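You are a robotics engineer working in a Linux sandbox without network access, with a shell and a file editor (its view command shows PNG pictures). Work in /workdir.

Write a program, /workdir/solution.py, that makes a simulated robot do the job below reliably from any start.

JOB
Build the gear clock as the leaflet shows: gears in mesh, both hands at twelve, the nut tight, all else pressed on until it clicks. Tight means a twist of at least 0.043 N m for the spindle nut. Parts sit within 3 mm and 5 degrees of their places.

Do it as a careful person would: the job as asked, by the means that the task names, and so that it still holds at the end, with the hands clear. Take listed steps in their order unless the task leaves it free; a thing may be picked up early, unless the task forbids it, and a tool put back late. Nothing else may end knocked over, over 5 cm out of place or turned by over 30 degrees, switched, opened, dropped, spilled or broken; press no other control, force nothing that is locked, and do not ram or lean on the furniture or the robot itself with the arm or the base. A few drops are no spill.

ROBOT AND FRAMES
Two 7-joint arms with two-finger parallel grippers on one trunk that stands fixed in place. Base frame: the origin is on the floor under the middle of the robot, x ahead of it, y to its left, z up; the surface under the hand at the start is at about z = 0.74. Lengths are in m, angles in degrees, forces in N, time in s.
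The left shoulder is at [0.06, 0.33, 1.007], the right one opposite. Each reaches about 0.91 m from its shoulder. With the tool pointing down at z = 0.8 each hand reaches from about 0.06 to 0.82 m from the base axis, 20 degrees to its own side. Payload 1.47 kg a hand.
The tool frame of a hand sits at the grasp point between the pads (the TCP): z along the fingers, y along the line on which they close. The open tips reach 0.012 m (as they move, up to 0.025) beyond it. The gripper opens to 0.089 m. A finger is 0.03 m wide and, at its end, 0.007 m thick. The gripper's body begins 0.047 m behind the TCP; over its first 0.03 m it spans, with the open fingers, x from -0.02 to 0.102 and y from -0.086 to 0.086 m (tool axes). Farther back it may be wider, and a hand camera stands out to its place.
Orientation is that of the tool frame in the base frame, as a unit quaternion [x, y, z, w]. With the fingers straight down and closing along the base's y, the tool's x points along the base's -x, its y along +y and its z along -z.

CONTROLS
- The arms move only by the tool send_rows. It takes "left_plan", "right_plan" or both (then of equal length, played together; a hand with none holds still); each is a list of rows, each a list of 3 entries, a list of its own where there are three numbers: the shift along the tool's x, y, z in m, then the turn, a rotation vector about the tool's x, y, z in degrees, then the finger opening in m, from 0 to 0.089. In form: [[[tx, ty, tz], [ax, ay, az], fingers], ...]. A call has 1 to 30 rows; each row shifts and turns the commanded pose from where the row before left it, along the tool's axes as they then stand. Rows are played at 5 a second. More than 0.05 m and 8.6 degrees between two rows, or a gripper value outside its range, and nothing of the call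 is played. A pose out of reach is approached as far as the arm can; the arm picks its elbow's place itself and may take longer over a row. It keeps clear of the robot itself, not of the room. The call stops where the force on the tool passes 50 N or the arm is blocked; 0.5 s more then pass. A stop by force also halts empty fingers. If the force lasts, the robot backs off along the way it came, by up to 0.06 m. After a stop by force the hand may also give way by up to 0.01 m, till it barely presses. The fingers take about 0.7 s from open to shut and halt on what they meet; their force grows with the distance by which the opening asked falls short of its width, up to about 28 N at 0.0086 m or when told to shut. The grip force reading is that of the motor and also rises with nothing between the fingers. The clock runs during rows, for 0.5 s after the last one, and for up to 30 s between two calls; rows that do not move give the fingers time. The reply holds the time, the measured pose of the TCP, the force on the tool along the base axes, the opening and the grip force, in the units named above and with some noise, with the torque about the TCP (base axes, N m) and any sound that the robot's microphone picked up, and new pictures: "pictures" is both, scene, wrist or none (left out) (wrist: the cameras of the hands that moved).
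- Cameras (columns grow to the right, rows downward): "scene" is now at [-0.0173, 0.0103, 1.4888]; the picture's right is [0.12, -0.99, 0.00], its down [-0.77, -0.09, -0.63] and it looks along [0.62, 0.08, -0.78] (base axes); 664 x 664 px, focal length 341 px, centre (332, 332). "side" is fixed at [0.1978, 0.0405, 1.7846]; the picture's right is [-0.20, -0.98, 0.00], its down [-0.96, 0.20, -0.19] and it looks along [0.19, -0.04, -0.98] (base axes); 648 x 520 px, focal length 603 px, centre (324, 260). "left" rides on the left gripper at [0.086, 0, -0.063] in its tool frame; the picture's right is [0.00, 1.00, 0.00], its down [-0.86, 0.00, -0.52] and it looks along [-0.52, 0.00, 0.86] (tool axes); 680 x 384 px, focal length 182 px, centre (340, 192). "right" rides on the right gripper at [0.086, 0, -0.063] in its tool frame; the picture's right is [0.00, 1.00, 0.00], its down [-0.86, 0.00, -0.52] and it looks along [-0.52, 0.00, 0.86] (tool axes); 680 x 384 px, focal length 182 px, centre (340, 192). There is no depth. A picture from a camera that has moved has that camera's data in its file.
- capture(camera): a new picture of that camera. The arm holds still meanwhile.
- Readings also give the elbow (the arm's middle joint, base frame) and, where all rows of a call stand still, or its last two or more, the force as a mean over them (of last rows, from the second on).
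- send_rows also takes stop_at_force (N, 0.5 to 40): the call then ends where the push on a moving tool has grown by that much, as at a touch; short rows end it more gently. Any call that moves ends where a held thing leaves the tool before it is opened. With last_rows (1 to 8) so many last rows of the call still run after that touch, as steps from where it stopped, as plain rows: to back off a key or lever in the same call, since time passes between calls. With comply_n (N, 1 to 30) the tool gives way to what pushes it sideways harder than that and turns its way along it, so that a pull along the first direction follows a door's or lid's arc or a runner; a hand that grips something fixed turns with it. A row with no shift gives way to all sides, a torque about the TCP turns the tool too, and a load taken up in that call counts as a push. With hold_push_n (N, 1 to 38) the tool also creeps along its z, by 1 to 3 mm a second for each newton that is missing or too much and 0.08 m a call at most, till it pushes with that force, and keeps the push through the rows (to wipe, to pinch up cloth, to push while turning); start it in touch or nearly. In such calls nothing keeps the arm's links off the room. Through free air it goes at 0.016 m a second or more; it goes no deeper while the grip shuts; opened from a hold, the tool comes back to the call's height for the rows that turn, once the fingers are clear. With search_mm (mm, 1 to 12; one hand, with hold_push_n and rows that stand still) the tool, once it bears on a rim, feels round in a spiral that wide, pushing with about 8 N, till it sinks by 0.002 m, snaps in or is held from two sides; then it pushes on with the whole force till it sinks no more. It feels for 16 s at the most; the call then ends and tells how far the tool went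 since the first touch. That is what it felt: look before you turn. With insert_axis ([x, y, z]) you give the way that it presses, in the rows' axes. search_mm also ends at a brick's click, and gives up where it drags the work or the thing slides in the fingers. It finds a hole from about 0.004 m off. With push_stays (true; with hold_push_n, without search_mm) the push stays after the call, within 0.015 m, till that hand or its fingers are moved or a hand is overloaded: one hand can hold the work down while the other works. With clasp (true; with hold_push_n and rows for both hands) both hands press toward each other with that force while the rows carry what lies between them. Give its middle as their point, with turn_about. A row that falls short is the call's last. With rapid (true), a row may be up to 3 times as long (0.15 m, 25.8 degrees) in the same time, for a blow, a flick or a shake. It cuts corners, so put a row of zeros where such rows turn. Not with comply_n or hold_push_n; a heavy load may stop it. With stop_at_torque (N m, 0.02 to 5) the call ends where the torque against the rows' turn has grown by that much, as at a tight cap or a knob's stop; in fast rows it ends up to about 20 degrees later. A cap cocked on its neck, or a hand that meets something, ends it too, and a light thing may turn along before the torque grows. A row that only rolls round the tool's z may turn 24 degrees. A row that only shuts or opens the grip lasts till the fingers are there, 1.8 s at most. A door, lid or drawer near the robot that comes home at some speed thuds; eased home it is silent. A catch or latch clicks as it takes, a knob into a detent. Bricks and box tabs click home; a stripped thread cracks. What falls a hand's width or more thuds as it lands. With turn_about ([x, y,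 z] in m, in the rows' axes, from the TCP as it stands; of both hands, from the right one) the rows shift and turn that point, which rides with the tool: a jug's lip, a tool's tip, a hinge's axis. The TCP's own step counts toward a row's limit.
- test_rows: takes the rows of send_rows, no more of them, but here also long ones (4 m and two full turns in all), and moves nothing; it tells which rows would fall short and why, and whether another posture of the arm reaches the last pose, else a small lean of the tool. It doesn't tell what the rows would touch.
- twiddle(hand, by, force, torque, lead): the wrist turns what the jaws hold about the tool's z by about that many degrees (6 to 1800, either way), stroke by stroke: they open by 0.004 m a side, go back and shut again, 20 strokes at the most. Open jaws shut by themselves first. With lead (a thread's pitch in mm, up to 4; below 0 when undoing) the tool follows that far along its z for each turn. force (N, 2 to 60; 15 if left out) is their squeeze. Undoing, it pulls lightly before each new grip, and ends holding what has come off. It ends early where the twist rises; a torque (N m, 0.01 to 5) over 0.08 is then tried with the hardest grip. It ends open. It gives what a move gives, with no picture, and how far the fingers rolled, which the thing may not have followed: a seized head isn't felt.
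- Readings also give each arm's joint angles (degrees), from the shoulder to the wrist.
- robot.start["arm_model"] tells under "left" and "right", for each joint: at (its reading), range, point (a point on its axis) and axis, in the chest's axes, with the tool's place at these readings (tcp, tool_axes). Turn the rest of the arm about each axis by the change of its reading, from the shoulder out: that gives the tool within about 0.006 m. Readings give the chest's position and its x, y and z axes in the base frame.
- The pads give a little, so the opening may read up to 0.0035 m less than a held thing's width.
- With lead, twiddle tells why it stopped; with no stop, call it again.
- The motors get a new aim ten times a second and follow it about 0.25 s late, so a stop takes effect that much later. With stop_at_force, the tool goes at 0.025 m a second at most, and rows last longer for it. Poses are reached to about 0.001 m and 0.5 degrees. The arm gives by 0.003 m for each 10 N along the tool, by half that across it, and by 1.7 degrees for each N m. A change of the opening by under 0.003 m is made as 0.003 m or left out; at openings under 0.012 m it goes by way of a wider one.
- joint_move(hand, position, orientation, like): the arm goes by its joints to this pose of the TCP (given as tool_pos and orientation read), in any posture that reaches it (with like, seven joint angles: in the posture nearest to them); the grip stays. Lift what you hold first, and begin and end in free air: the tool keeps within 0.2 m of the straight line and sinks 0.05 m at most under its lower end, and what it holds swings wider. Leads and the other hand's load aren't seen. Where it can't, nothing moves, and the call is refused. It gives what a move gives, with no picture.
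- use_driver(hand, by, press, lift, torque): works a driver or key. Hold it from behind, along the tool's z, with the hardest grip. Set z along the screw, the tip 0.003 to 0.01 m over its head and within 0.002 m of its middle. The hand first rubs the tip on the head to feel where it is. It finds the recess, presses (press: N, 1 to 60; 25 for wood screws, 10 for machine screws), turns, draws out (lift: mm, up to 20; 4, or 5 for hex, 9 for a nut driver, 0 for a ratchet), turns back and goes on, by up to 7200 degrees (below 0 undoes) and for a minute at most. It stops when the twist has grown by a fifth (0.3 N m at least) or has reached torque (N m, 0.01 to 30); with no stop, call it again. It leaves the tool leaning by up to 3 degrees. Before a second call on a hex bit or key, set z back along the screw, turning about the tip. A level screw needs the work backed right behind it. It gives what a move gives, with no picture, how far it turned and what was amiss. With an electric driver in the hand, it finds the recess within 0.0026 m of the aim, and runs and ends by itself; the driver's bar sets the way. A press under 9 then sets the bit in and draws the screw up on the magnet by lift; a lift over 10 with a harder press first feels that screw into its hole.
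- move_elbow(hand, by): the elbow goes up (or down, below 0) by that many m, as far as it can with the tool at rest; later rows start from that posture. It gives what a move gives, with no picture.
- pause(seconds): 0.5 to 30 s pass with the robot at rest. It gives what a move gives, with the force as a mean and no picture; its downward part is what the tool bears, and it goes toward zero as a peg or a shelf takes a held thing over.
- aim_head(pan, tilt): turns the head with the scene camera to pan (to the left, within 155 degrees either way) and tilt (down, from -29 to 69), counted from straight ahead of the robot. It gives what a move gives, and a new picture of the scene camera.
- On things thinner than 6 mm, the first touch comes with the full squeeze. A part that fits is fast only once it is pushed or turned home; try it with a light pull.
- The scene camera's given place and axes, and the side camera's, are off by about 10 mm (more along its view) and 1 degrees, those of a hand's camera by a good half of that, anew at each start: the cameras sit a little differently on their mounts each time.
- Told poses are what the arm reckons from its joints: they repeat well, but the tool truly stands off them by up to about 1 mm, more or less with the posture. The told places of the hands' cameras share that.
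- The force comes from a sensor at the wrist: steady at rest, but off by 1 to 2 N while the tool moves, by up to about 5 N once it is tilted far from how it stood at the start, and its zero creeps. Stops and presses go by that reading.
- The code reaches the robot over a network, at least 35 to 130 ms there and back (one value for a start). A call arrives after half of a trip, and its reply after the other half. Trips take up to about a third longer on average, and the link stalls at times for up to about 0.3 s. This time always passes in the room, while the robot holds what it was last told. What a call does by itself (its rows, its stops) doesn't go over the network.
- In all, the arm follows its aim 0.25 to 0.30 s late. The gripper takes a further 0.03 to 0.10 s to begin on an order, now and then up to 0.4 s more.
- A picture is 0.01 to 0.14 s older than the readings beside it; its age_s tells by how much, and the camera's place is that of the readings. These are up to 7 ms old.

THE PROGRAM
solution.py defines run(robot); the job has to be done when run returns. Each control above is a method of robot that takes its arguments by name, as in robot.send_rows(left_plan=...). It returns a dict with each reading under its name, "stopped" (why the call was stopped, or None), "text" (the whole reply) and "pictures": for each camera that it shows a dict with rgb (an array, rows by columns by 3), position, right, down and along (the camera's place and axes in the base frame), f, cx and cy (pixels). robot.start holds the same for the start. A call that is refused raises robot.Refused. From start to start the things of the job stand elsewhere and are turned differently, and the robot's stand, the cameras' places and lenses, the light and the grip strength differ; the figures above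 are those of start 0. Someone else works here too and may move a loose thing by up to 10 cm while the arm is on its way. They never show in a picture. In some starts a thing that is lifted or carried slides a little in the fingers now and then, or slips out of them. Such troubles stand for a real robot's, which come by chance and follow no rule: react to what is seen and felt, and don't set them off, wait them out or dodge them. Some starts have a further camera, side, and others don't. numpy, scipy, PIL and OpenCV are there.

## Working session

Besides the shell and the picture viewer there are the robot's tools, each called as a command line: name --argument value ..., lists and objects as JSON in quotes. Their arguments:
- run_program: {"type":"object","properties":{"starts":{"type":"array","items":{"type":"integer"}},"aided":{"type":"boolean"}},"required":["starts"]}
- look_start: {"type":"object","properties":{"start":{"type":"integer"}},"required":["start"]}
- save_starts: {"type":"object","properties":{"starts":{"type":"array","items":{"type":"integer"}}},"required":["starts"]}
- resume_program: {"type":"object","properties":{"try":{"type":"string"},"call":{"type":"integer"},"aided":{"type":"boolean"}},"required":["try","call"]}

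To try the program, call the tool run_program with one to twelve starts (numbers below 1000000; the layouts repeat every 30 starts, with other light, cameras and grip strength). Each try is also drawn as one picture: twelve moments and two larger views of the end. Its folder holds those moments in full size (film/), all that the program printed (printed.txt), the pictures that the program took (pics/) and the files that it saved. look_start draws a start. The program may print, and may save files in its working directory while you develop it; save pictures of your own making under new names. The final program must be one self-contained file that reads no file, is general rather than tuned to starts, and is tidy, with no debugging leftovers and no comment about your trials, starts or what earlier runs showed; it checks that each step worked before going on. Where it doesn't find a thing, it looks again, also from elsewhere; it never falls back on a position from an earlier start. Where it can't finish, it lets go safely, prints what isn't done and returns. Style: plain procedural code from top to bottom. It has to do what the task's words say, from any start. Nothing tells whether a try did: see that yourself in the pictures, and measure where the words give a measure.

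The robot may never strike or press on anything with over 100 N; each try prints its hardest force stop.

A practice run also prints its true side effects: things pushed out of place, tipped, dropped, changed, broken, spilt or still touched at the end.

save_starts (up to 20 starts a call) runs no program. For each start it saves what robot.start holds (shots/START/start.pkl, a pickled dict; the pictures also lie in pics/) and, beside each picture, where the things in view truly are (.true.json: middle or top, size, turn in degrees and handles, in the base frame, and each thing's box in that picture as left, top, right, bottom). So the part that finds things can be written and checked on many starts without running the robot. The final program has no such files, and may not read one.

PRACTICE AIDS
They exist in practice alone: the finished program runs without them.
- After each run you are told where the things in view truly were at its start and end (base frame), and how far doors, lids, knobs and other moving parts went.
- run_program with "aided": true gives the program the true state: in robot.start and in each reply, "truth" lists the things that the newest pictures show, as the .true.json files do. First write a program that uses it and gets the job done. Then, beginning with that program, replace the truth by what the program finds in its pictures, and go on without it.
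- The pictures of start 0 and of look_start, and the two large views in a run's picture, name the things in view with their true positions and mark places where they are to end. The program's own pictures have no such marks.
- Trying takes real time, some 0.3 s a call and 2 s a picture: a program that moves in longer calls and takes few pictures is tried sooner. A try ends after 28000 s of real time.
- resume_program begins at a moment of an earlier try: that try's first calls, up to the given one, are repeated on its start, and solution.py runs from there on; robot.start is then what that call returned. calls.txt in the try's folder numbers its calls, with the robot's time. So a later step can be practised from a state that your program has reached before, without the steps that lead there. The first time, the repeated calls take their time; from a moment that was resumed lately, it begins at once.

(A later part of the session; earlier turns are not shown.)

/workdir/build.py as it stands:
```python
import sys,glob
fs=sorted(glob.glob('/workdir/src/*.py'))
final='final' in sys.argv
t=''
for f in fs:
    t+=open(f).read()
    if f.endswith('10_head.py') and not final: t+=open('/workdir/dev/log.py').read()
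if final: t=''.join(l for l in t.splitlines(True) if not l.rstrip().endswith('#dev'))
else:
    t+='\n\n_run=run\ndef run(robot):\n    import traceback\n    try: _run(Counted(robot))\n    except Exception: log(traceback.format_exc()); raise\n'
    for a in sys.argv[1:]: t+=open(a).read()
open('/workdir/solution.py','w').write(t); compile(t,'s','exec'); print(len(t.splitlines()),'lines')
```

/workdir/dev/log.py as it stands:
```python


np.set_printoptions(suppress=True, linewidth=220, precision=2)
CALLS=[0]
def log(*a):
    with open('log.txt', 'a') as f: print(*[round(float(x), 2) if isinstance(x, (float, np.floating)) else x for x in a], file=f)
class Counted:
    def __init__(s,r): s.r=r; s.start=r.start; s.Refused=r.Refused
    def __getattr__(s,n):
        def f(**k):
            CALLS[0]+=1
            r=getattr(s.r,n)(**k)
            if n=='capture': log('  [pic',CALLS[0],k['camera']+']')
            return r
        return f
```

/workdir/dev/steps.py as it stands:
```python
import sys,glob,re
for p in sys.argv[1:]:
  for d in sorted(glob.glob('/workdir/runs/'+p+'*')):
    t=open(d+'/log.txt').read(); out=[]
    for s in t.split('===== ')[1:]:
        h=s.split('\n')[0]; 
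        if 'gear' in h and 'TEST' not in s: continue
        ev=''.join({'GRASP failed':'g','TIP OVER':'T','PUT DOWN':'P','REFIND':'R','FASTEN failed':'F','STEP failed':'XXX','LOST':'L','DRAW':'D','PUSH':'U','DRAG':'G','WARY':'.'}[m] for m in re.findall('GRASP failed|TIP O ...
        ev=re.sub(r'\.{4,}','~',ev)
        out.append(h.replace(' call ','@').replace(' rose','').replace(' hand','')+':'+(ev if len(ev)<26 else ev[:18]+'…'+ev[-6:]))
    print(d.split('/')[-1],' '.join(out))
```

```bash
cd /workdir && cat src/80_fit.py
```

```text
# Fitting a part

def seat_yaw(job, arm, step, cost=0):
    """A yaw over a seat at which the fingers clear the axles and a further cost, given per yaw, is low."""
    seat = seat_of(job, step)
    yaws = yaw_choices(arm, seat)
    axles = np.array([on_plaque(job.plaque, axle) for axle in AXLES if apart(axle, step.spot) > 1])
    room = apart(finger_prints(seat, yaws, step.part.width + 7)[:, :, None], axles).min((1, 2))
    return yaws[np.argmin(cost + 0.02 * abs(yaws - easy_yaw(arm, seat)) + np.clip(15 - room, 0, None))]


def carry_over_pin(job, arm, step):
    """Carries the held part to just over its pin, turned as it has to sit. Tells if it is still held."""
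    yaws = yaw_choices(arm, seat_of(job, step))
    cramped = np.minimum(np.arange(len(yaws)), np.arange(len(yaws))[::-1]) < 4
    yaw = seat_yaw(job, arm, step, abs(turn_missing(job, step, yaws + arm.held[3])) + 6 * cramped)
    goal = tool_for(arm, seat_of(job, step, step.pin + 4), yaw)
    if travel(job, arm, goal, yaw) and holds(arm, step.part):
        lower(arm, goal[2], 4, 3)
        play(arm, [(STILL, STILL)])
    return holds(arm, step.part) and apart(arm.at, goal) < 4


def line_up(job, arm, step):
    """Measures the held part against the plaque in one picture and turns it right.

    Returns the TCP's place with the part on the pin's top, or None if the part or the plaque is lost.
    """
    refound = False
    for _ in range(4):
        pose = in_hand(arm, arm.held)
        far = apart(pose, seat_of(job, step)) > 6 or pose[2] > job.plaque[2] + step.pin + 15
        if far and not carry_over_pin(job, arm, step):
            return None
        view = look(arm)
        if not track_plaque(job, view) and not refound:
            refound = refind_plaque(job, arm)
            if not refound:
                return None
            continue
        arm.held = fit_hold(view, arm, step.part)
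        pose = in_hand(arm, arm.held)
        if apart(pose, seat_of(job, step)) <= 6:
            yaws = yaw_choices(arm, pose)
            yaw = np.clip(yaw_of(arm.axes) + turn_missing(job, step, pose[3]), yaws.min() - 6, yaws.max() + 6)
            go(arm, tool_for(arm, seat_of(job, step, step.pin + 2), yaw), yaw)
            return tool_for(arm, seat_of(job, step, step.pin), yaw_of(arm.axes))
    return None


def gauge_slide(arm, part, top):
    """Rests the rim of a part that has slid in the fingers on its pin, to learn how far it has slid along them."""
    centre_on(arm, top + part.width / 4 * arm.axes[:, 1])
    lower(arm, top[2] - 8, 3.5)
    arm.held += (top[2] - arm.at[2]) * np.array([-1, 0, 1, 0])
    log("  GAUGE", top[2] - arm.at[2])  #dev
    glide(arm, arm.aim + 6 * UP, step=2)


def put_on_pin(job, arm, step):
    """Lowers the held part onto its pin, trying beside the aim while it lands on the pin's top. Tells if it went on."""
    arm.clicked = False
    for radius in (0.7, 1.0, 1.4, 1.8):
        along, depths = arm.held[0], []
        top = line_up(job, arm, step)
        if top is not None and abs(arm.held[0] - along) > 1.5:
            gauge_slide(arm, step.part, top)
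            top = line_up(job, arm, step)
        if top is None:
            return False
        for shift in [STILL] + [radius * spin(yaw_of(arm.axes) + angle)[:, 0] for angle in (180, 0, 120, 240, 60, 300)]:
            centre_on(arm, top + shift)
            bottom, zero = top[2] - step.pin + step.home - 2, arm.force[2]
            lower(arm, bottom, 3.5)
            sunk = top[2] - arm.at[2]
            log("  sunk", sunk, "foot", step.pin - sunk, "xy err", (spin(-yaw_of(arm.axes)) @ (arm.at - top))[:2])  #dev
            if not holds(arm, step.part):
                return False
            on_pin = sunk > (1.2 if step.part.fit == "screw" else 3)
            if not on_pin:
                glide(arm, arm.aim + 4 * UP, step=2, rest=3)
                on_pin = zero - arm.force[2] > 2.2
                log("  pull", zero - arm.force[2])  #dev
            elif step.part.fit != "screw" and step.pin - sunk > step.home + 2.5:
                lower(arm, bottom, 7)
                log("  pushed on: foot", step.pin - top[2] + arm.at[2])  #dev
            if on_pin:
                release(job, arm)
                return True
            depths.append(sunk)
            if min(depths) < -1.5 or min(depths) > 1.2 and len(depths) > 2:
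                arm.held += min(depths) * np.array([-1, 0, 1, 0])
                break
    return False


def lost_over_pin(job, arm, step):
    """Tells if the part has left the fingers over a tall pin, on which it may sit now, and if so draws them clear."""
    lost = not holds(arm, step.part) and step.home > 10 and apart(arm.at, seat_of(job, step)) < 40
    if lost:
        release(job, arm)
    return lost


def look_at_seat(job, arm, step, turn=0):
    """A picture from over a seat that also updates the plaque's pose, or None."""
    arm.opening = 60
    for refound in (False, True):
        seat = seat_of(job, step)
        yaws = yaw_choices(arm, seat)
        travel(job, arm, seat, np.clip(seat_yaw(job, arm, step) + turn * arm.side, yaws.min(), yaws.max()))
        view = look(arm)
        if track_plaque(job, view) or refound:
            return view
        if not refind_plaque(job, arm):
            break
    return None


def touch_top(job, arm, step):
    """Touches a part's top with the fingertips, either side of a pin that stands out. Returns its foot's height."""
    arm.opening = 0 if step.pin < step.home + step.part.height else step.part.width / 2 + 2.6
    top = seat_of(job, step, step.home + step.part.height + TIP)
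    travel(job, arm, top, seat_yaw(job, arm, step))
    if not lower(arm, max(top[2] + 8, job.plaque[2] + step.pin + TIP + 3), 3, 3):
        centre_on(arm, top)
        lower(arm, top[2] - 6, 3)
    log("  touch: foot", tips_level(arm) - job.plaque[2] - step.part.height, "gap", arm.gap, arm.clicked)  #dev
    return tips_level(arm) - job.plaque[2] - step.part.height


def gear_turn(job, arm, step):
    """The turn that a gear on its axle lacks to mesh, or None if it isn't there."""
    part = step.part
    for turn in (0, 35, 70):
        view = look_at_seat(job, arm, step, turn)
        if view is None:
            break
        view = brightened(view)
        poses = np.array([np.r_[seat_of(job, step, height), yaw] for height in np.arange(-1, 12, 1.5) + step.home
                          for yaw in np.arange(0, part.period, 3)])
        pose = poses[edge_scores(view, part.outline, poses, 0.7).argmax()]
        pose, score = fit_part(view, part, pose, 0, 0)
        log("  seen", score, pose[:3] - seat_of(job, step), "lacks", turn_missing(job, step, pose[3]))  #dev
        if score > 0.27:
            step.yaw = pose[3] - job.plaque[3]
            return turn_missing(job, step, pose[3])
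    return None


def hand_turn(job, arm, step):
    """The turn that a hand on the spindle lacks to point at twelve, or None if it isn't seen."""
    blade, best, lacking = step.part.blade, 0.35, None
    for turn in (0, 35, 70):
        view = look_at_seat(job, arm, step, turn)
        if view is None:
            break
        poses = np.array([np.r_[seat_of(job, step, step.home), yaw] for yaw in range(0, 360, 2)])
        pose = poses[edge_scores(view, blade, poses, 0.7).argmax()]
        pose, _ = fit_outline(lambda trial: [(view, trial)], blade, pose, [0.4, 0.4, 0.01, 5], [1.5, 1.2, 1.2],
                              swell=0.5)
        score = edge_scores(view, blade, pose)
        log("  blade", step.name, score, "lacks", turn_missing(job, step, pose[3]))  #dev
        if score > best:
            best, lacking = score, turn_missing(job, step, pose[3])
        if best > 0.58:
            break
    return lacking


def turn_on_pin(job, arm, step, foot, turn):
    """Grips a part on its pin, turns it and lets it down. A hand goes beyond its aim first, which frees its catch."""
    log("TURN on pin", turn)  #dev
    yaws = yaw_choices(arm, seat_of(job, step))
    askew = off_flats(step.part, job.plaque[3] + 90 - turn - yaws)
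    turn = np.clip(turn, -np.ptp(yaws) / 2, np.ptp(yaws) / 2)
    yaw = seat_yaw(job, arm, step, abs((yaws + turn)[:, None] - yaws).min(1) + 3 * abs(askew))
    goal = seat_of(job, step, foot + step.part.tips + TIP)
    arm.opening = step.part.width + 8
    travel(job, arm, goal, yaw)
    lower(arm, goal[2], 4, 2)
    centre_on(arm, goal)
    set_fingers(arm, 0)
    if step.part.fit == "click":
        glide(arm, arm.aim, facing(yaw + turn + 7 * np.sign(turn)), turn_step=4)
    glide(arm, arm.aim, facing(yaw + turn), turn_step=4)
    lower(arm, arm.aim[2] - foot + step.home - 2, 3.5)
    release(job, arm)


def mesh(job, arm, step):
    """Checks by sight and touch that a gear is down on its axle, and turns it into mesh if it rides on its mate."""
    for wiggle in (0, 4, -4, 8, -8, 0):
        turn = gear_turn(job, arm, step)
        if turn is None:
            return False
        foot = touch_top(job, arm, step)
        if abs(foot - step.home) < 1.4:
            return True
        turn_on_pin(job, arm, step, max(foot, step.home), turn + wiggle)
    return False


def is_on_pin(job, arm, step):
    return look_at_seat(job, arm, step) is not None and touch_top(job, arm, step) > step.home - 3.5


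def click_on(job, arm, step):
    """Presses on a part until it clicks, giving way to the side so that the push stays straight."""
    for _ in range(3):
        if not is_on_pin(job, arm, step):
            return False
        if arm.clicked:
            return True
        play(arm, [(STILL, STILL)] * 2)
        start, zero = arm.aim, arm.force
        for _ in range(30):
            load = arm.force - zero
            if arm.clicked or load[2] > 38 or not glide(arm, arm.aim + np.r_[0.3 * load[:2], -1.5]):
                break
        log("  pressed", load, "foot", tips_level(arm) - job.plaque[2] - step.part.height, arm.clicked)  #dev
        glide(arm, start, step=5)
        if arm.clicked:
            return True
    return False


def set_to_twelve(job, arm, step):
    """Turns a hand on the spindle until it is seen to point at twelve, and clicks it home again where that frees it."""
    for tolerance in (2, 2, 2.5, 2.5, 3, 3, 3.5, 4):
        turn = hand_turn(job, arm, step)
        if turn is None or abs(turn) < tolerance:
            return turn is not None
        turn_on_pin(job, arm, step, step.home, turn)
        if not click_on(job, arm, step):
            break
    return False


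def twist_home(arm, last_yaw, zero):
    """Turns the held nut on in small steps while its twist rises. Returns the twist that it bore over three steps."""
    twists = [0, 0, 0]
    while len(twists) < 18 and yaw_of(arm.aim_axes) > last_yaw and min(twists[-3:]) < 0.07:
        glide(arm, arm.aim, facing(yaw_of(arm.aim_axes) - 2.5), rest=2)
        twists.append(arm.twist - zero)
        if len(twists) > 11 and max(twists[-3:]) < 0.02:
            break
    log("   twists", np.array(twists[3:]), arm.gap)  #dev
    return min(twists[-3:])


def tighten(job, arm, step):
    """Screws the nut down stroke by stroke. Tells if it is down and tight."""
    resisted = 0
    for stroke in range(50):
        arm.opening = step.part.width + 9
        if stroke % 5 == 0 or arm.aim[2] > job.plaque[2] + TRAVEL - 5:
            if look_at_seat(job, arm, step) is None:
                return False
            arm.opening = step.part.width + 9
            travel(job, arm, seat_of(job, step), yaw_choices(arm, seat_of(job, step)).max())
            lower(arm, job.plaque[2] + step.home + 3.5 + TIP, 4, 2)
        grip = seat_of(job, step, step.home + 3.5 + TIP)
        yaws = yaw_choices(arm, grip)
        glide(arm, grip, facing(yaws.max()), turn_step=8.5, rest=2)
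        centre_on(arm, grip)
        zero = arm.twist
        set_fingers(arm, 0)
        log("  stroke", stroke, "gap", arm.gap, "zero", zero, arm.twist, (arm.at - grip))  #dev
        if not holds(arm, step.part):
            release(job, arm)
            return False
        if resisted and twist_home(arm, yaws.min(), zero) > max(0.05, 0.075 - 0.006 * resisted):
            release(job, arm)
            if touch_top(job, arm, step) < step.home + 2.2:
                return True
            rise(job, arm)
            continue
        free = glide(arm, arm.aim, facing(yaws.min()), turn_step=7, stop_at_torque=0.04)
        resisted = 0 if free else resisted + 1
        if resisted: log("   resists", arm.twist - zero, yaw_of(arm.axes))  #dev
        set_fingers(arm, step.part.width + 9)
    return False


def fasten(job, arm, step):
    """Finishes a part that has been put on its pin. Tells if it is there and fast."""
    if step.part.fit == "mesh":
        return mesh(job, arm, step)
    if step.part.fit == "screw":
        return is_on_pin(job, arm, step) and tighten(job, arm, step)
    return click_on(job, arm, step)


def bring_within_reach(job):
    """Draws the plaque nearer by an axle or the bare spindle while a seat that is still to fill lies too far off."""
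    for _ in range(3):
        waiting = [step for step in job.steps if not step.done]
        seat = max((seat_of(job, step) for step in waiting), key=lambda point: stretch(handiest(job, point), point))
        excess = stretch(handiest(job, seat), seat) - REACH
        if excess < 5:
            return
        posts = [step for step in job.steps if step.name == "cap" or step.name == "hour hand" and not step.done]
        post = min(posts, key=lambda step: (min(stretch(arm, seat_of(job, step)) for arm in job.arms) > REACH + 10,
                                            apart(seat_of(job, step), seat)))
        arm = use(job, handiest(job, seat_of(job, post)))
        if look_at_seat(job, arm, post) is None:
            return
        grip = seat_of(job, post, 16 + TIP)
        arm.opening = 26
        log("DRAW plaque", post.spot, excess)  #dev
        if travel(job, arm, grip, seat_yaw(job, arm, post)) and not lower(arm, grip[2], 4, 2):
            set_fingers(arm, 0)
            glide(arm, arm.aim - [min(45, 1.3 * excess + 15), 0, 0], step=4, stop_at_force=25)
            log("  drawn", arm.gap, arm.force, arm.stopped)  #dev
        release(job, arm)
        refind_plaque(job, arm)


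def make_room(job, arm, sight):
    """Frees a part that lies against the plaque's edge or among the things on it. Returns where it should be then."""
    if past_edge(job.plaque, sight.pose) < -3:
        return drag_clear(job, arm, sight)
    push_plaque(job, arm, sight.pose)
    return sight.pose


def do_step(job, step):
    """Fetches a part and fits it, beginning anew when it is missed, lost or has to be set down."""
    failed, duds, left_at, lost_at, shoves = [], [], None, None, 0
    for _ in range(30):
        bring_within_reach(job)
        sight = find_part(job, step, left_at, lost_at, duds)
        if sight is None and not duds:
            return False
        if sight is None:
            duds = []
            continue
        grip = choose_grip(job, step, sight, failed)
        arm = use(job, grip.arm)
        arm.lost_at = None
        higher = grasp(job, arm, sight, grip, 3 + 4 * min(len(failed) + bool(sight.part.lean), 3))
        if arm.held is None:
            log("GRASP failed")  #dev
            failed.append(grip)
            left_at = sight.pose if len(failed) > 1 or step.name in job.upset else None
            beyond = past_edge(job.plaque, sight.pose)
            hemmed = step.name in job.upset and (len(failed) > 2 if beyond < -3 else beyond < step.part.radius + 14)
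            if len(failed) > 5 or higher < 3 and arm.gap < 10:
                failed, duds = [], duds + [sight.pose]
            elif hemmed and shoves < 4:
                failed, shoves, left_at, lost_at = [], shoves + 1, make_room(job, arm, sight), None
            continue
        if step.name not in job.upset and past_edge(job.plaque, arm.source) > 50 and stretch(arm, arm.source) < 620:
            arm.vacated.append((step.part.radius, arm.source))
        if sight.part.lean or sight.slope.any() or grip.shift or higher > 3:
            left_at = set_aside(job, arm, sight, grip)
        elif not can_fit(job, arm, seat_of(job, step)):
            left_at = hand_over(job, arm, step, sight)
        elif put_on_pin(job, arm, step) or lost_over_pin(job, arm, step):
            if fasten(job, arm, step):
                return step.part.period != 360 or set_to_twelve(job, arm, step)
            log("FASTEN failed")  #dev
            left_at, arm.lost_at = None, seat_of(job, step)
        elif holds(arm, step.part):
            left_at = rest_spot(job, arm) if step.name in job.upset else arm.source
            put_down(job, arm, left_at, grip.yaw)
        else:
            log("LOST", arm.gap, arm.lost_at)  #dev
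            left_at, arm.lost_at = None, arm.at if arm.lost_at is None else arm.lost_at
            release(job, arm)
        failed, lost_at = [], arm.lost_at
        if lost_at is not None or sight.part.lean:
            job.upset.add(step.name)
    return False


def make_job(robot):
    """The state of the work. centre: where the plaque was first seen; upset: kinds of parts that may have fallen."""
    return SimpleNamespace(robot=robot, arms=[make_arm(robot, "left", 1), make_arm(robot, "right", -1)], arm=None,
                           plaque=np.r_[WORKTOP + TABLE_DEPTH * UP, 0], centre=None, steps=leaflet_steps(),
                           viewpoints=list(VIEWPOINTS), upset=set())


def build(job):
    """Does the steps in their order, up to the first one that fails."""
    for step in job.steps:
        if step.done: continue  #dev
        log("=====", step.name, "call", CALLS[0])  #dev
        step.done = do_step(job, step)
        if not step.done:
            break
        if step is job.steps[-1]: [hand_turn(job, job.arm, s) for s in job.steps[12:14] if stretch(job.arm, seat_of(job, s)) < 700]  #dev


def run(robot):
    job = make_job(robot)
    try:
        if get_ready(job):
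            build(job)
    except robot.Refused as refusal:
        print("The robot refused a move:", refusal)
    if job.arm is not None:
        if job.arm.held is not None:
            put_down(job, job.arm, job.arm.source, yaw_of(job.arm.axes))
        park(job, job.arm)
    missing = [step.name for step in job.steps if not step.done]
    print("Not done: " + ", ".join(missing) if missing else "The clock is built.")
```

```bash
cd /workdir && cat dev/x_tortc.py && cat dev/x_torto.py && python3 build.py dev/x_torto.py
```

```text
def body(job):
    rng=np.random.default_rng(int(job.plaque[0]*10)+SEED); carry=globals()['carry_over_pin']; dropped=[]
    def clumsy(job,arm,step):
        key=id(step)
        if dropped.count(key)>1 or step.name!='cap': return carry(job,arm,step)
        dropped.append(key); goal=on_plaque(job.plaque,np.mean(AXLES,0)+rng.uniform(-28,28,2),TRAVEL)
        way=unit(goal-arm.aim); go(arm,goal-44*way,easy_yaw(arm,goal)); yaw=yaw_of(arm.aim_axes)
        plan=[[(arm.aim_axes.T@way*.008).tolist(),[0,0,0],0 if i<3 else step.part.width/1000+.02] for i in range(6)]
        read(arm,arm.robot.send_rows(**{arm.name+'_plan':plan})); arm.aim,arm.aim_axes=arm.at,arm.axes
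        log('TEST DROP',step.name,arm.at); arm.lost_at=arm.at; go(arm,arm.aim,yaw); set_fingers(arm,0)
        return False
    globals()['carry_over_pin']=clumsy
    for s in job.steps[:7]:
        log("=====", s.name, "call", CALLS[0]); s.done=do_step(job,s)
        if not s.done: log("STEP failed"); break
SEED=1
_build=build
def _b(job):
    global build
    build=_build; body(job)
build=_b
def body(job):
    rng=np.random.default_rng(int(job.plaque[0]*10)+SEED); carry=globals()['carry_over_pin']; dropped=set()
    def clumsy(job,arm,step):
        key=id(step)
        if key in dropped or not WHICH(step): return carry(job,arm,step)
        dropped.add(key); goal=with_height(arm.aim+(seat_of(job,step)-arm.aim)*rng.uniform(.1,1),job.plaque[2]+TRAVEL)
        way=unit(goal-arm.aim); yaw=yaw_of(arm.aim_axes); go(arm,goal-20*way,easy_yaw(arm,goal)); yaw=yaw_of(arm.aim_axes)
        glide(arm,arm.aim,facing(yaw)@turned([0,rng.uniform(-TILT,TILT),0]))
        plan=[[(arm.aim_axes.T@way*.018).tolist(),[0,0,0],0 if i<1 else step.part.width/1000+.02] for i in range(4)]
        read(arm,arm.robot.send_rows(**{arm.name+'_plan':plan})); arm.aim,arm.aim_axes=arm.at,arm.axes
        log('TEST DROP',step.name,arm.at); arm.lost_at=arm.at; go(arm,arm.aim,yaw); set_fingers(arm,0)
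        return False
    globals()['carry_over_pin']=clumsy
    bad=set()
    for s in job.steps:
        if s.name in bad: continue
        log("=====", s.name, "call", CALLS[0]); s.done=do_step(job,s)
        if not s.done:
            log("STEP failed"); bad.add(s.name)
            if len(bad)>1 or s.part.fit=='mesh' or s.part.period==360 or not refind_plaque(job,job.arm): break
SEED=7; TILT=15
WHICH=lambda step: bool(step.part.fallen)
_build=build
def _b(job):
    global build
    build=_build; body(job)
build=_b
1840 lines
```

run_program --starts '[84,85,86,87,88]'

```text
start 84: the program ran to its end; ended at 4561 s after 2583 calls; force stops 0; side effects: none; picture: runs/049_start84/film.png
truly, at the start (base frame, m): clock plaque middle [0.617, 0.102, 0.764], turned -90.0 degrees; brass gear middle [0.507, 0.321, 0.752], turned 27.0 degrees; silver gear middle [0.498, 0.4, 0.752], turned -8.0 degrees; copper gear middle [0.579, 0.409, 0.752], turned 13.0 degrees; black gear middle [0.589, 0.328, 0.752], turned -15.0 degrees; red axle cap middle [0.476, 0.468, 0.752], turned -85.0 degrees; red axle cap middle [0.522, 0.473, 0.752], turned -85.0 degrees; red axle cap middle [0.567, 0.477, 0.752], turned -85.0 degrees; red axle cap middle [0.613, 0.481, 0.752], turned -85.0 degrees; hour pearl middle [0.507, -0.089, 0.753], turned -94.0 degrees; hour pearl middle [0.504, -0.141, 0.753], turned -94.0 degrees; hour pearl middle [0.5, -0.193, 0.753], turned -94.0 degrees; hour pearl middle [0.497, -0.245, 0.753], turned -94.0 degrees; cream rose stud middle [0.557, -0.146, 0.756], turned -94.0 degrees; pink rose stud middle [0.549, -0.262, 0.756], turned -94.0 degrees; brown rose stud middle [0.561, -0.088, 0.756], turned -94.0 degrees
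truly, at the end (base frame, m): clock plaque middle [0.611, 0.088, 0.764], turned -89.0 degrees; brass gear middle [0.65, 0.047, 0.766], turned -16.0 degrees; silver gear middle [0.636, 0.008, 0.766], turned -13.0 degrees; copper gear middle [0.598, 0.011, 0.766], turned -45.0 degrees; black gear middle [0.586, 0.045, 0.766], turned -20.0 degrees; red axle cap middle [0.585, 0.045, 0.779], turned 38.0 degrees; red axle cap middle [0.636, 0.008, 0.779], turned 16.0 degrees; red axle cap middle [0.598, 0.011, 0.779], turned 158.0 degrees; red axle cap middle [0.65, 0.047, 0.779], turned 24.0 degrees; hour pearl middle [0.614, 0.193, 0.768], turned -142.0 degrees; hour pearl middle [0.662, 0.147, 0.768], turned -111.0 degrees; hour pearl middle [0.615, 0.099, 0.768], turned -11.0 degrees; hour pearl middle [0.568, 0.146, 0.768], turned -93.0 degrees; cream rose stud middle [0.675, 0.09, 0.768], turned 22.0 degrees; pink rose stud middle [0.586, 0.174, 0.771], turned 161.0 degrees; brown rose stud middle [0.556, -0.015, 0.768], turned -34.0 degrees
Not done: pink rose

start 85: the program ran to its end; ended at 6408 s after 4070 calls; force stops 1, the hardest at 50 N; side effects: none; picture: runs/049_start85/film.png
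truly, at the start (base frame, m): clock plaque middle [0.489, -0.09, 0.764], turned -85.0 degrees; brass gear middle [0.418, 0.127, 0.752], turned 22.0 degrees; silver gear middle [0.416, 0.207, 0.752], turned -13.0 degrees; copper gear middle [0.498, 0.209, 0.752], turned 8.0 degrees; black gear middle [0.5, 0.127, 0.752], turned -20.0 degrees; red axle cap middle [0.4, 0.277, 0.752], turned -90.0 degrees; red axle cap middle [0.446, 0.277, 0.752], turned -90.0 degrees; red axle cap middle [0.492, 0.277, 0.752], turned -90.0 degrees; red axle cap middle [0.538, 0.277, 0.752], turned -90.0 degrees; hour pearl middle [0.402, -0.295, 0.753], turned -90.0 degrees; hour pearl middle [0.402, -0.347, 0.753], turned -90.0 degrees; hour pearl middle [0.402, -0.399, 0.753], turned -90.0 degrees; hour pearl middle [0.402, -0.451, 0.753], turned -90.0 degrees; cream rose stud middle [0.456, -0.349, 0.756], turned -90.0 degrees; pink rose stud middle [0.456, -0.465, 0.756], turned -90.0 degrees; brown rose stud middle [0.456, -0.291, 0.756], turned -90.0 degrees
truly, at the end (base frame, m): clock plaque middle [0.485, -0.089, 0.764], turned -83.0 degrees; brass gear middle [0.527, -0.127, 0.766], turned 30.0 degrees; silver gear middle [0.518, -0.167, 0.766], turned 1.0 degrees; copper gear middle [0.48, -0.168, 0.766], turned 32.0 degrees; black gear middle [0.464, -0.136, 0.766], turned 0.0 degrees; red axle cap middle [0.48, -0.168, 0.779], turned -121.0 degrees; red axle cap middle [0.518, -0.167, 0.779], turned -90.0 degrees; red axle cap middle [0.528, -0.127, 0.78], turned -154.0 degrees; red axle cap middle [0.464, -0.135, 0.779], turned -21.0 degrees; hour pearl middle [0.435, -0.037, 0.768], turned -62.0 degrees; hour pearl middle [0.528, -0.026, 0.768], turned -127.0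 degrees; hour pearl middle [0.487, -0.078, 0.768], turned 5.0 degrees; hour pearl middle [0.487, -0.457, 0.751], turned 140.0 degrees; cream rose stud middle [0.548, -0.081, 0.768], turned -72.0 degrees; pink rose stud middle [0.553, -0.184, 0.768], turned -37.0 degrees; brown rose stud middle [0.441, -0.198, 0.768], turned -47.0 degrees
Not done: pearl

start 86: the program ran to its end; ended at 3120 s after 1927 calls; force stops 0; side effects: none; picture: runs/049_start86/film.png
truly, at the start (base frame, m): clock plaque middle [0.565, 0.071, 0.764], turned -86.0 degrees; brass gear middle [0.468, 0.277, 0.752], turned 22.0 degrees; silver gear middle [0.466, 0.357, 0.752], turned -13.0 degrees; copper gear middle [0.548, 0.359, 0.752], turned 8.0 degrees; black gear middle [0.55, 0.277, 0.752], turned -20.0 degrees; red axle cap middle [0.45, 0.427, 0.752], turned -90.0 degrees; red axle cap middle [0.496, 0.427, 0.752], turned -90.0 degrees; red axle cap middle [0.542, 0.427, 0.752], turned -90.0 degrees; red axle cap middle [0.588, 0.427, 0.752], turned -90.0 degrees; hour pearl middle [0.452, -0.145, 0.753], turned -90.0 degrees; hour pearl middle [0.452, -0.197, 0.753], turned -90.0 degrees; hour pearl middle [0.452, -0.249, 0.753], turned -90.0 degrees; hour pearl middle [0.452, -0.301, 0.753], turned -90.0 degrees; cream rose stud middle [0.506, -0.199, 0.756], turned -90.0 degrees; pink rose stud middle [0.506, -0.315, 0.756], turned -90.0 degrees; brown rose stud middle [0.506, -0.141, 0.756], turned -90.0 degrees
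truly, at the end (base frame, m): clock plaque middle [0.566, 0.081, 0.764], turned -86.0 degrees; brass gear middle [0.607, 0.041, 0.766], turned -9.0 degrees; silver gear middle [0.595, 0.002, 0.766], turned -56.0 degrees; copper gear middle [0.558, 0.003, 0.766], turned -10.0 degrees; black gear middle [0.543, 0.036, 0.766], turned -58.0 degrees; red axle cap middle [0.595, 0.002, 0.779], turned 125.0 degrees; red axle cap middle [0.543, 0.037, 0.779], turned -165.0 degrees; red axle cap middle [0.557, 0.003, 0.779], turned 154.0 degrees; red axle cap middle [0.607, 0.042, 0.779], turned -35.0 degrees; hour pearl middle [0.614, 0.142, 0.768], turned -95.0 degrees; hour pearl middle [0.57, 0.092, 0.768], turned -6.0 degrees; hour pearl middle [0.564, 0.186, 0.768], turned 89.0 degrees; hour pearl middle [0.52, 0.136, 0.768], turned -47.0 degrees; cream rose stud middle [0.63, 0.087, 0.768], turned -141.0 degrees; pink rose stud middle [0.63, -0.017, 0.768], turned 128.0 degrees; brown rose stud middle [0.517, -0.024, 0.768], turned -98.0 degrees
The clock is built.

start 87: the program ran to its end; ended at 7047 s after 4601 calls; force stops 0; side effects: none; picture: runs/049_start87/film.png
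truly, at the start (base frame, m): clock plaque middle [0.485, -0.035, 0.764], turned -99.0 degrees; brass gear middle [0.418, 0.177, 0.752], turned 22.0 degrees; silver gear middle [0.416, 0.257, 0.752], turned -13.0 degrees; copper gear middle [0.498, 0.259, 0.752], turned 8.0 degrees; black gear middle [0.5, 0.177, 0.752], turned -20.0 degrees; red axle cap middle [0.4, 0.327, 0.752], turned -90.0 degrees; red axle cap middle [0.446, 0.327, 0.752], turned -90.0 degrees; red axle cap middle [0.492, 0.327, 0.752], turned -90.0 degrees; red axle cap middle [0.538, 0.327, 0.752], turned -90.0 degrees; hour pearl middle [0.402, -0.245, 0.753], turned -90.0 degrees; hour pearl middle [0.402, -0.297, 0.753], turned -90.0 degrees; hour pearl middle [0.402, -0.349, 0.753], turned -90.0 degrees; hour pearl middle [0.402, -0.401, 0.753], turned -90.0 degrees; cream rose stud middle [0.456, -0.299, 0.756], turned -90.0 degrees; pink rose stud middle [0.456, -0.415, 0.756], turned -90.0 degrees; brown rose stud middle [0.456, -0.241, 0.756], turned -90.0 degrees
truly, at the end (base frame, m): clock plaque middle [0.483, -0.033, 0.764], turned -97.0 degrees; brass gear middle [0.516, -0.079, 0.766], turned 23.0 degrees; silver gear middle [0.498, -0.117, 0.766], turned -58.0 degrees; copper gear middle [0.461, -0.108, 0.766], turned 0.0 degrees; black gear middle [0.452, -0.073, 0.766], turned -21.0 degrees; red axle cap middle [0.452, -0.073, 0.779], turned -153.0 degrees; red axle cap middle [0.46, -0.109, 0.779], turned -125.0 degrees; red axle cap middle [0.498, -0.116, 0.779], turned 0.0 degrees; red axle cap middle [0.516, -0.08, 0.779], turned -126.0 degrees; hour pearl middle [0.541, 0.018, 0.768], turned 102.0 degrees; hour pearl middle [0.489, -0.023, 0.768], turned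 -72.0 degrees; hour pearl middle [0.447, 0.029, 0.768], turned 41.0 degrees; hour pearl middle [0.5, 0.07, 0.768], turned -1.0 degrees; cream rose stud middle [0.547, -0.04, 0.768], turned 103.0 degrees; pink rose stud middle [0.528, -0.142, 0.768], turned -23.0 degrees; brown rose stud middle [0.416, -0.128, 0.768], turned -177.0 degrees
The clock is built.

start 88: the program ran to its end; ended at 3930 s after 2372 calls; force stops 0; side effects: clock rose pink on the floor; picture: runs/049_start88/film.png
truly, at the start (base frame, m): clock plaque middle [0.428, 0.037, 0.764], turned -165.0 degrees; brass gear middle [0.369, 0.274, 0.752], turned 26.0 degrees; silver gear middle [0.361, 0.354, 0.752], turned -9.0 degrees; copper gear middle [0.443, 0.362, 0.752], turned 12.0 degrees; black gear middle [0.451, 0.281, 0.752], turned -16.0 degrees; red axle cap middle [0.34, 0.423, 0.752], turned -86.0 degrees; red axle cap middle [0.386, 0.426, 0.752], turned -86.0 degrees; red axle cap middle [0.431, 0.43, 0.752], turned -86.0 degrees; red axle cap middle [0.477, 0.433, 0.752], turned -86.0 degrees; hour pearl middle [0.352, -0.145, 0.753], turned -90.0 degrees; hour pearl middle [0.352, -0.197, 0.753], turned -90.0 degrees; hour pearl middle [0.352, -0.249, 0.753], turned -90.0 degrees; hour pearl middle [0.352, -0.301, 0.753], turned -90.0 degrees; cream rose stud middle [0.406, -0.199, 0.756], turned -90.0 degrees; pink rose stud middle [0.406, -0.315, 0.756], turned -90.0 degrees; brown rose stud middle [0.406, -0.141, 0.756], turned -90.0 degrees
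truly, at the end (base frame, m): clock plaque middle [0.428, 0.037, 0.764], turned -165.0 degrees; brass gear middle [0.397, -0.011, 0.766], turned -25.0 degrees; silver gear middle [0.356, -0.007, 0.766], turned -21.0 degrees; copper gear middle [0.35, 0.03, 0.766], turned -24.0 degrees; black gear middle [0.379, 0.051, 0.766], turned -47.0 degrees; red axle cap middle [0.38, 0.051, 0.779], turned -157.0 degrees; red axle cap middle [0.397, -0.011, 0.78], turned -145.0 degrees; red axle cap middle [0.356, -0.007, 0.779], turned -10.0 degrees; red axle cap middle [0.35, 0.03, 0.779], turned 14.0 degrees; hour pearl middle [0.53, 0.06, 0.768], turned -34.0 degrees; hour pearl middle [0.497, 0.003, 0.768], turned -15.0 degrees; hour pearl middle [0.44, 0.036, 0.768], turned -58.0 degrees; hour pearl middle [0.473, 0.093, 0.768], turned 26.0 degrees; cream rose stud middle [0.445, -0.025, 0.768], turned 14.0 degrees; pink rose stud middle [0.919, -0.395, 0.01], turned 111.0 degrees; brown rose stud middle [0.314, 0.064, 0.768], turned -54.0 degrees
Not done: pink rose
```

```bash
cd /workdir && python3 dev/steps.py 049
```

```text
049_start84 cap@167:LgURgTT cap@290:.FPTT cap@409:.LT cap@491:.LgPPT pearl@611:LPPTTTT pearl@792:.PLT pearl@901:.PLgP pearl@1021:.LPTTggPPTg~gPPTP hour@1438:P minute@1509:P nut@1575:PF cream@1803:PLgggGPPT pink@1998:LPTPgPgPPgPgPgPgPg…PgXXXR brown@2416:L teal@2479:L
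049_start85 cap@205:LT cap@277:.LT cap@360:.L.g. cap@478:...PPTFgP pearl@624:LPTggPT pearl@801:.LPT pearl@899:.L pearl@965:.gggggg~TP~gggG~gg…~TXXXR hour@3216: minute@3265:g nut@3384:FgPT cream@3638:L.Tg pink@3758:L brown@3893:LPTg teal@4008:L
049_start86 cap@196:LT cap@287:.LgUR cap@358:.LPTT cap@474:.L pearl@529:gTL pearl@692:.LT pearl@794:.L. pearl@904:~PTL hour@1111: minute@1159: nut@1201:FgP cream@1488:PLgURgURP pink@1663:LPTg brown@1784:L teal@1844:L
049_start87 cap@167:F cap@231:.LgURT cap@322:.LP cap@398:.LTT pearl@493:LgURPT pearl@614:.LggP pearl@724:.LPT pearl@838:.LT hour@923: minute@968: nut@1013:FgPPPPPPPPPPPPPFPT cream@3436:L~PTg pink@3913:LTPPgPTgPT brown@4140:LPPT teal@4250:L~ggPPTgP
049_start88 cap@277:L. cap@339:.LTT cap@433:.LTT cap@530:...PLT pearl@634:LPT pearl@743:.L. pearl@836:.LPT pearl@946:.LPT hour@1055: minute@1098: nut@1142:LPT cream@1358:LgP pink@1456:L~g~XXXR brown@1783:Lg teal@1851:LgggPTPTgPTPTPTPTP…gTgPTg
```

```bash
cd /workdir && cat dev/step.sh; W=170 dev/step.sh 049_start84 1998 130
```

```text
#!/bin/bash
# step.sh RUN CALL [N]: compact log of one step
awk -v c=$2 '/^=====/{on=($NF==c)} on' /workdir/runs/$1/log.txt | grep -v "choice\|lift pull\|^spot\|^  at\|  plaque\|spotted\|rejected\|elbow\|leaning" | sed -e 's/stopped in row.*asked.*/(stop)/' -e 's/; the commanded.*//' -e 's/  */ /g' | awk '/\[pic/{p=$2; next} /identify/{printf "%s ", p} {print}' | sed -e 's/\] \([-0-9.]* [0-9]*\) \[.*/] \1/' | cut -c1-110 | tr '\n' '|' | sed -e 's/|GRASP failed|/ X\n/g' -e 's/|\([0-9]*  identify\)/\n\1/g' | head -${3:-12} | cut -c1-${W:-230}
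===== pink rose call 1998| survey (0, -270) right | felt 0.89 yaw -54.18 shift 0| grip 27.7 [ 0.28 0.6 -31.65 54. ] [ 550.22 -262.3 746.05]|TEST DROP pink rose [667.8 -12
2031  identify [668.8 13.12 751.86 -68.07] 0.22 62| closed -0.01| doubtful
2047  identify [668.31 15.62 751.86 -70.15] 0.46 62| closed 0.51| felt 5.08 yaw 20.67 shift -10.5| grip 20.7 [-10.42 0.6 -32.34 -90.88] [668.31 15.62 757.86]|PUT DOWN [50
2063  identify [504.28 323.61 750.16 31.93] 0.39 62| closed 0.4| felt 0.42 yaw 33.18 shift 10.5| grip 27.2 [ 10.57 0.6 -27.82 -1.32] [504.28 323.58 745.58]|TIP OVER [585.
2081  identify [585. 182.71 754.16 -0. ] 0.34 0| closed 0.48| felt 1.09 yaw 24.33 shift 0| grip 27.7 [ 0.56 0.6 -31.25 -24.37] [584.96 182.57 761.25]|PUT DOWN [585.08 175
2097  identify [584.73 175.43 754.16 0. ] 0.34 0| closed 0.5| felt 3.83 yaw 47.59 shift 0 X
2105  identify [584.82 175.15 754.16 0. ] 0.35 0| closed 0.49| felt 0.93 yaw 8.56 shift 0| grip 27.7 [ -0.25 0.6 -32.4 -8.6 ] [584.79 175.11 761.1 ]|PUT DOWN [585.08 175.
2121  identify [585.05 175.44 754.16 0. ] 0.37 0| closed 0.55| felt 4.19 yaw 44.6 shift 0 X
2129  identify [585.16 175.46 754.16 0. ] 0.31 0| closed 0.41| felt 0.83 yaw 8.6 shift 0| grip 27.7 [ -0.35 0.6 -32.2 -8.72] [585.13 175.42 761. ]|PUT DOWN [585.08 175.28
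2145  identify [586.12 175.43 754.16 0. ] 0.32 0| closed 0.43| felt 0.6 yaw 27.63 shift 0| grip 27.7 [ 0.18 0.6 -32.24 -27.54] [586.09 175.4 760.76]|PUT DOWN [585.08 175.
2161  identify [585.23 175.2 754.16 0. ] 0.33 0| closed 0.48| felt 24.69 yaw 44.58 shift 0 X
2169  identify [585.41 175.44 754.16 0. ] 0.34 0| closed 0.48| felt 0.58 yaw 8.61 shift 0| grip 27.7 [ 0.44 0.6 -32.36 -8.49] [585.38 175.41 760.74]|PUT DOWN [585.08 175.
2185  identify [586.18 175.2 754.16 -0. ] 0.3 0| closed 0.34| felt 24.69 yaw 46.61 shift 0 X
2193  identify [586. 175.47 754.16 0. ] 0.31 0| closed 0.44| felt 0.73 yaw 6.63 shift 0| grip 27.7 [ -0.22 0.6 -32.5 -6.65] [585.97 175.43 760.9 ]|PUT DOWN [585.08 175.28
2209  identify [585.13 175.27 754.16 0. ] 0.33 0| closed 0.46| felt 3.99 yaw 46.58 shift 0 X
2217  identify [585.31 175.43 754.16 0. ] 0.35 0| closed 0.51| felt 0.38 yaw 8.6 shift 0| grip 28.0 [ -0.31 0.6 -32.56 -8.72] [585.3 175.41 760.54]|PUT DOWN [585.08 175.2
2233  identify [585.36 175.64 754.16 0. ] 0.35 0| closed 0.53| felt 24.39 yaw 41.63 shift 0 X
2241  identify [585.33 175.55 754.16 0. ] 0.35 0| closed 0.52| felt 0.48 yaw 81.62 shift 0| grip 28.3 [ 0.05 0.6 -32.26 -81.72] [585.32 175.52 760.64]|PUT DOWN [585.08 17
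2257  identify [583.4 175.4 760.16 0. ] 0.33 0| closed 0.42| felt 3.59 yaw 51.54 shift 0 X
2265  identify [584.65 175.85 754.16 0. ] 0.37 0| closed 0.49| felt 1.09 yaw 8.63 shift 0| grip 28.0 [ -0.19 0.6 -32.25 -8.83] [584.59 175.78 761.25]|PUT DOWN [585.08 175
2281  identify [586.34 174.24 754.16 -0. ] 0.29 0| closed 0.39| felt 0.93 yaw 85.52 shift 0| grip 28.0 [ 0.19 0.6 -32.2 -85.54] [586.29 174.2 761.1 ]|PUT DOWN [585.08 175
2297  identify [584.97 175.82 754.16 0. ] 0.34 0| closed 0.49| felt 3.93 yaw 46.63 shift 0 X
2305  identify [584.87 175.93 754.16 0. ] 0.34 0| closed 0.49| felt 0.69 yaw 8.64 shift 0| grip 27.7 [ -0.71 0.6 -31.85 -8.6 ] [584.85 175.9 760.85]|PUT DOWN [585.08 175.
2321  identify [585.14 175.42 754.16 0. ] 0.33 0| closed 0.46| felt 4.63 yaw 45.6 shift 0 X
2329  identify [586.08 175.23 754.16 0. ] 0.33 0| closed 0.46| felt 0.93 yaw 4.61 shift 0| grip 27.7 [ -0.26 0.6 -31.9 -4.59] [586.04 175.18 761.1 ]|PUT DOWN [585.08 175.
2345  identify [585.21 175.37 754.16 0. ] 0.34 0| closed 0.46| felt 3.99 yaw 41.59 shift 0 X
2353  identify [585.12 175.55 754.16 0. ] 0.37 0| closed 0.55| felt 0.79 yaw 8.61 shift 0| grip 27.7 [ -0.63 0.6 -32.15 -8.49] [585.09 175.51 760.95]|PUT DOWN [585.08 175
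2369  identify [586.21 175.16 754.16 0. ] 0.36 0| closed 0.51| felt 0.55 yaw 27.6 shift 0| grip 27.7 [ -0.22 0.6 -31.98 -27.66] [586.18 175.13 760.72]|PUT DOWN [585.08 17
2385  identify [585.2 175.66 754.16 0. ] 0.31 0| closed 0.43| felt 23.49 yaw 49.62 shift 0 X
2393  identify [584.99 175.67 754.16 0. ] 0.37 0| closed 0.53| felt 0.73 yaw 8.62 shift 0| grip 27.7 [ -0.05 0.6 -32.1 -8.49] [584.97 175.63 760.9 ]|PUT DOWN [585.08 175.
2409  identify [584.92 175.33 754.16 0. ] 0.39 0| closed 0.57| felt 3.99 yaw 47.58 shift 0 X
STEP failed|REFIND plaque|
```

```bash
cd /workdir && W=170 dev/step.sh 049_start87 1013 110
```

```text
===== nut call 1013| survey (0, -270) right | felt -0.25 yaw -42.63 shift 0| grip 14.0 [ -0.62 0.6 -27.5 42.82] [ 523.17 -351.36 744.7 ]|TEST DROP nut [497.7 14.4 832.4]|
1048  identify [484.2 -64.34 762.89 0. ] 0.73 72| closed 1.22| felt 14.31 yaw -67.94 shift 10.5 X
1056  identify [484.08 -64.32 762.89 0. ] 0.74 72| closed 1.24| felt 4.31 yaw -11.93 shift 0| grip 12.8 [ -0.28 0.6 -31.01 12.06] [484.08 -64.32 757.89]|PUT DOWN [ 521.39
1072  identify [ 522.53 -246.68 750.19 -0. ] 0.81 0| closed 1.39| felt -0.69 yaw -36.79 shift 0| grip 14.0 [ -0.17 0.6 -27.5 36.62] [ 522.58 -246.7 744.5 ]| held [ 3.1 0.
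1236  identify [ 519.31 -296.08 749.85 -0. ] 0.78 0| closed 1.32| felt -0.25 yaw -38.78 shift 0| grip 14.0 [ 0.01 0.6 -28. 38.79] [ 519.32 -296.09 744.6 ]| held [ 3.4 0.4
1415  identify [ 518.88 -242.97 749.85 -0. ] 0.79 0| closed 1.35| felt -0.35 yaw -30.26 shift 0| grip 14.0 [ 0.39 0.6 -27.8 30.13] [ 518.9 -242.97 744.5 ]| held [ 4.51 0.
1583  identify [ 520.13 -296.2 749.98 -0. ] 0.79 0| closed 1.35| felt -0.38 yaw -36.8 shift 0| grip 14.0 [ 0.25 0.6 -28.2 36.36] [ 520.15 -296.21 744.6 ]| held [ 3.42 0.4
1755  identify [ 518.5 -243.98 749.95 -0. ] 0.78 0| closed 1.35| felt -0.25 yaw -28.37 shift 0| grip 14.0 [ -0.03 0.6 -27.8 28.49] [ 518.51 -243.99 744.7 ]| held [ 2.36 0
1926  identify [ 519.45 -296.13 750.26 -0. ] 0.79 0| closed 1.34| felt -0.56 yaw -33.78 shift 0| grip 14.0 [ -0.66 0.6 -27.4 33.83] [ 519.48 -296.14 744.7 ]| held [ 3.33 
2104  identify [ 518.91 -244.12 750.08 -0. ] 0.8 0| closed 1.36| felt -0.48 yaw -34.4 shift 0| grip 14.0 [ -0.09 0.6 -27.9 34.44] [ 518.93 -244.13 744.6 ]| held [ 3.53 0.
2279  identify [ 518.32 -296.22 750.07 -0. ] 0.78 0| closed 1.35| felt -0.57 yaw -44.79 shift 0| grip 13.6 [ 0.63 0.6 -27.5 44.67] [ 518.35 -296.24 744.5 ]| held [ 3.96 0
2465  identify [ 520.7 -243.23 750.03 -0. ] 0.8 0| closed 1.39| felt -0.53 yaw -29.33 shift 0| grip 14.0 [ 0.16 0.6 -28.1 29.54] [ 520.73 -243.24 744.5 ]| held [ 3.75 0.4
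2635  identify [ 519.1 -296.31 749.95 -0. ] 0.8 0| closed 1.39| felt -0.55 yaw -35.8 shift 0| grip 14.0 [ 0.11 0.6 -28.3 35.89] [ 519.13 -296.33 744.4 ]| held [ 3.96 0.41
2803  identify [ 519.09 -244.3 749.87 -0. ] 0.8 0| closed 1.36| felt -0.17 yaw -41.43 shift 0| grip 13.6 [ 0.25 0.6 -28.1 41.33] [ 519.1 -244.3 744.7]| held [ 3.1 0.56 -2
2948  identify [ 518.18 -295.36 750.05 -0. ] 0.78 0| closed 1.36| felt -0.45 yaw -35.68 shift 0| grip 14.0 [ 0.59 0.6 -27.6 35.89] [ 518.2 -295.37 744.6 ]| held [ 4.09 0.
3122  identify [ 519.26 -244.3 750.05 -0. ] 0.79 0| closed 1.38| felt -0.55 yaw -48.43 shift 0| grip 14.0 [ 0.09 0.6 -27.9 48.41] [ 519.29 -244.31 744.5 ]| held [ 3.89 0.
3228  identify none [504.18 -60.66 751.64 0. ] 0.18
3232  identify [451.16 15.82 759.94 -0.83] 0.42 62| closed 0.73| felt -0.04 yaw -90.52 shift -10.5| grip 13.6 [-10.02 0.6 -27.5 89.81] [451.17 15.82 759.9 ]|PUT DOWN [ 52
3248  identify [ 520.01 -244.54 744.94 -31.73] 0.6 62| closed 0.95| felt -0.44 yaw -36.48 shift 10.5| grip 14.0 [ 10.32 0.6 -27.8 4.63] [ 520.04 -244.55 744.5 ]|TIP OVER 
3266  identify [466.63 -6.54 759.94 -0. ] 0.51 0| closed 0.86| felt 0.06 yaw -1.5 shift 0| grip 14.0 [ -0.17 0.6 -27.4 1.49] [466.62 -6.54 760. ]| held [ -0.37 0.33 -27.4
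```

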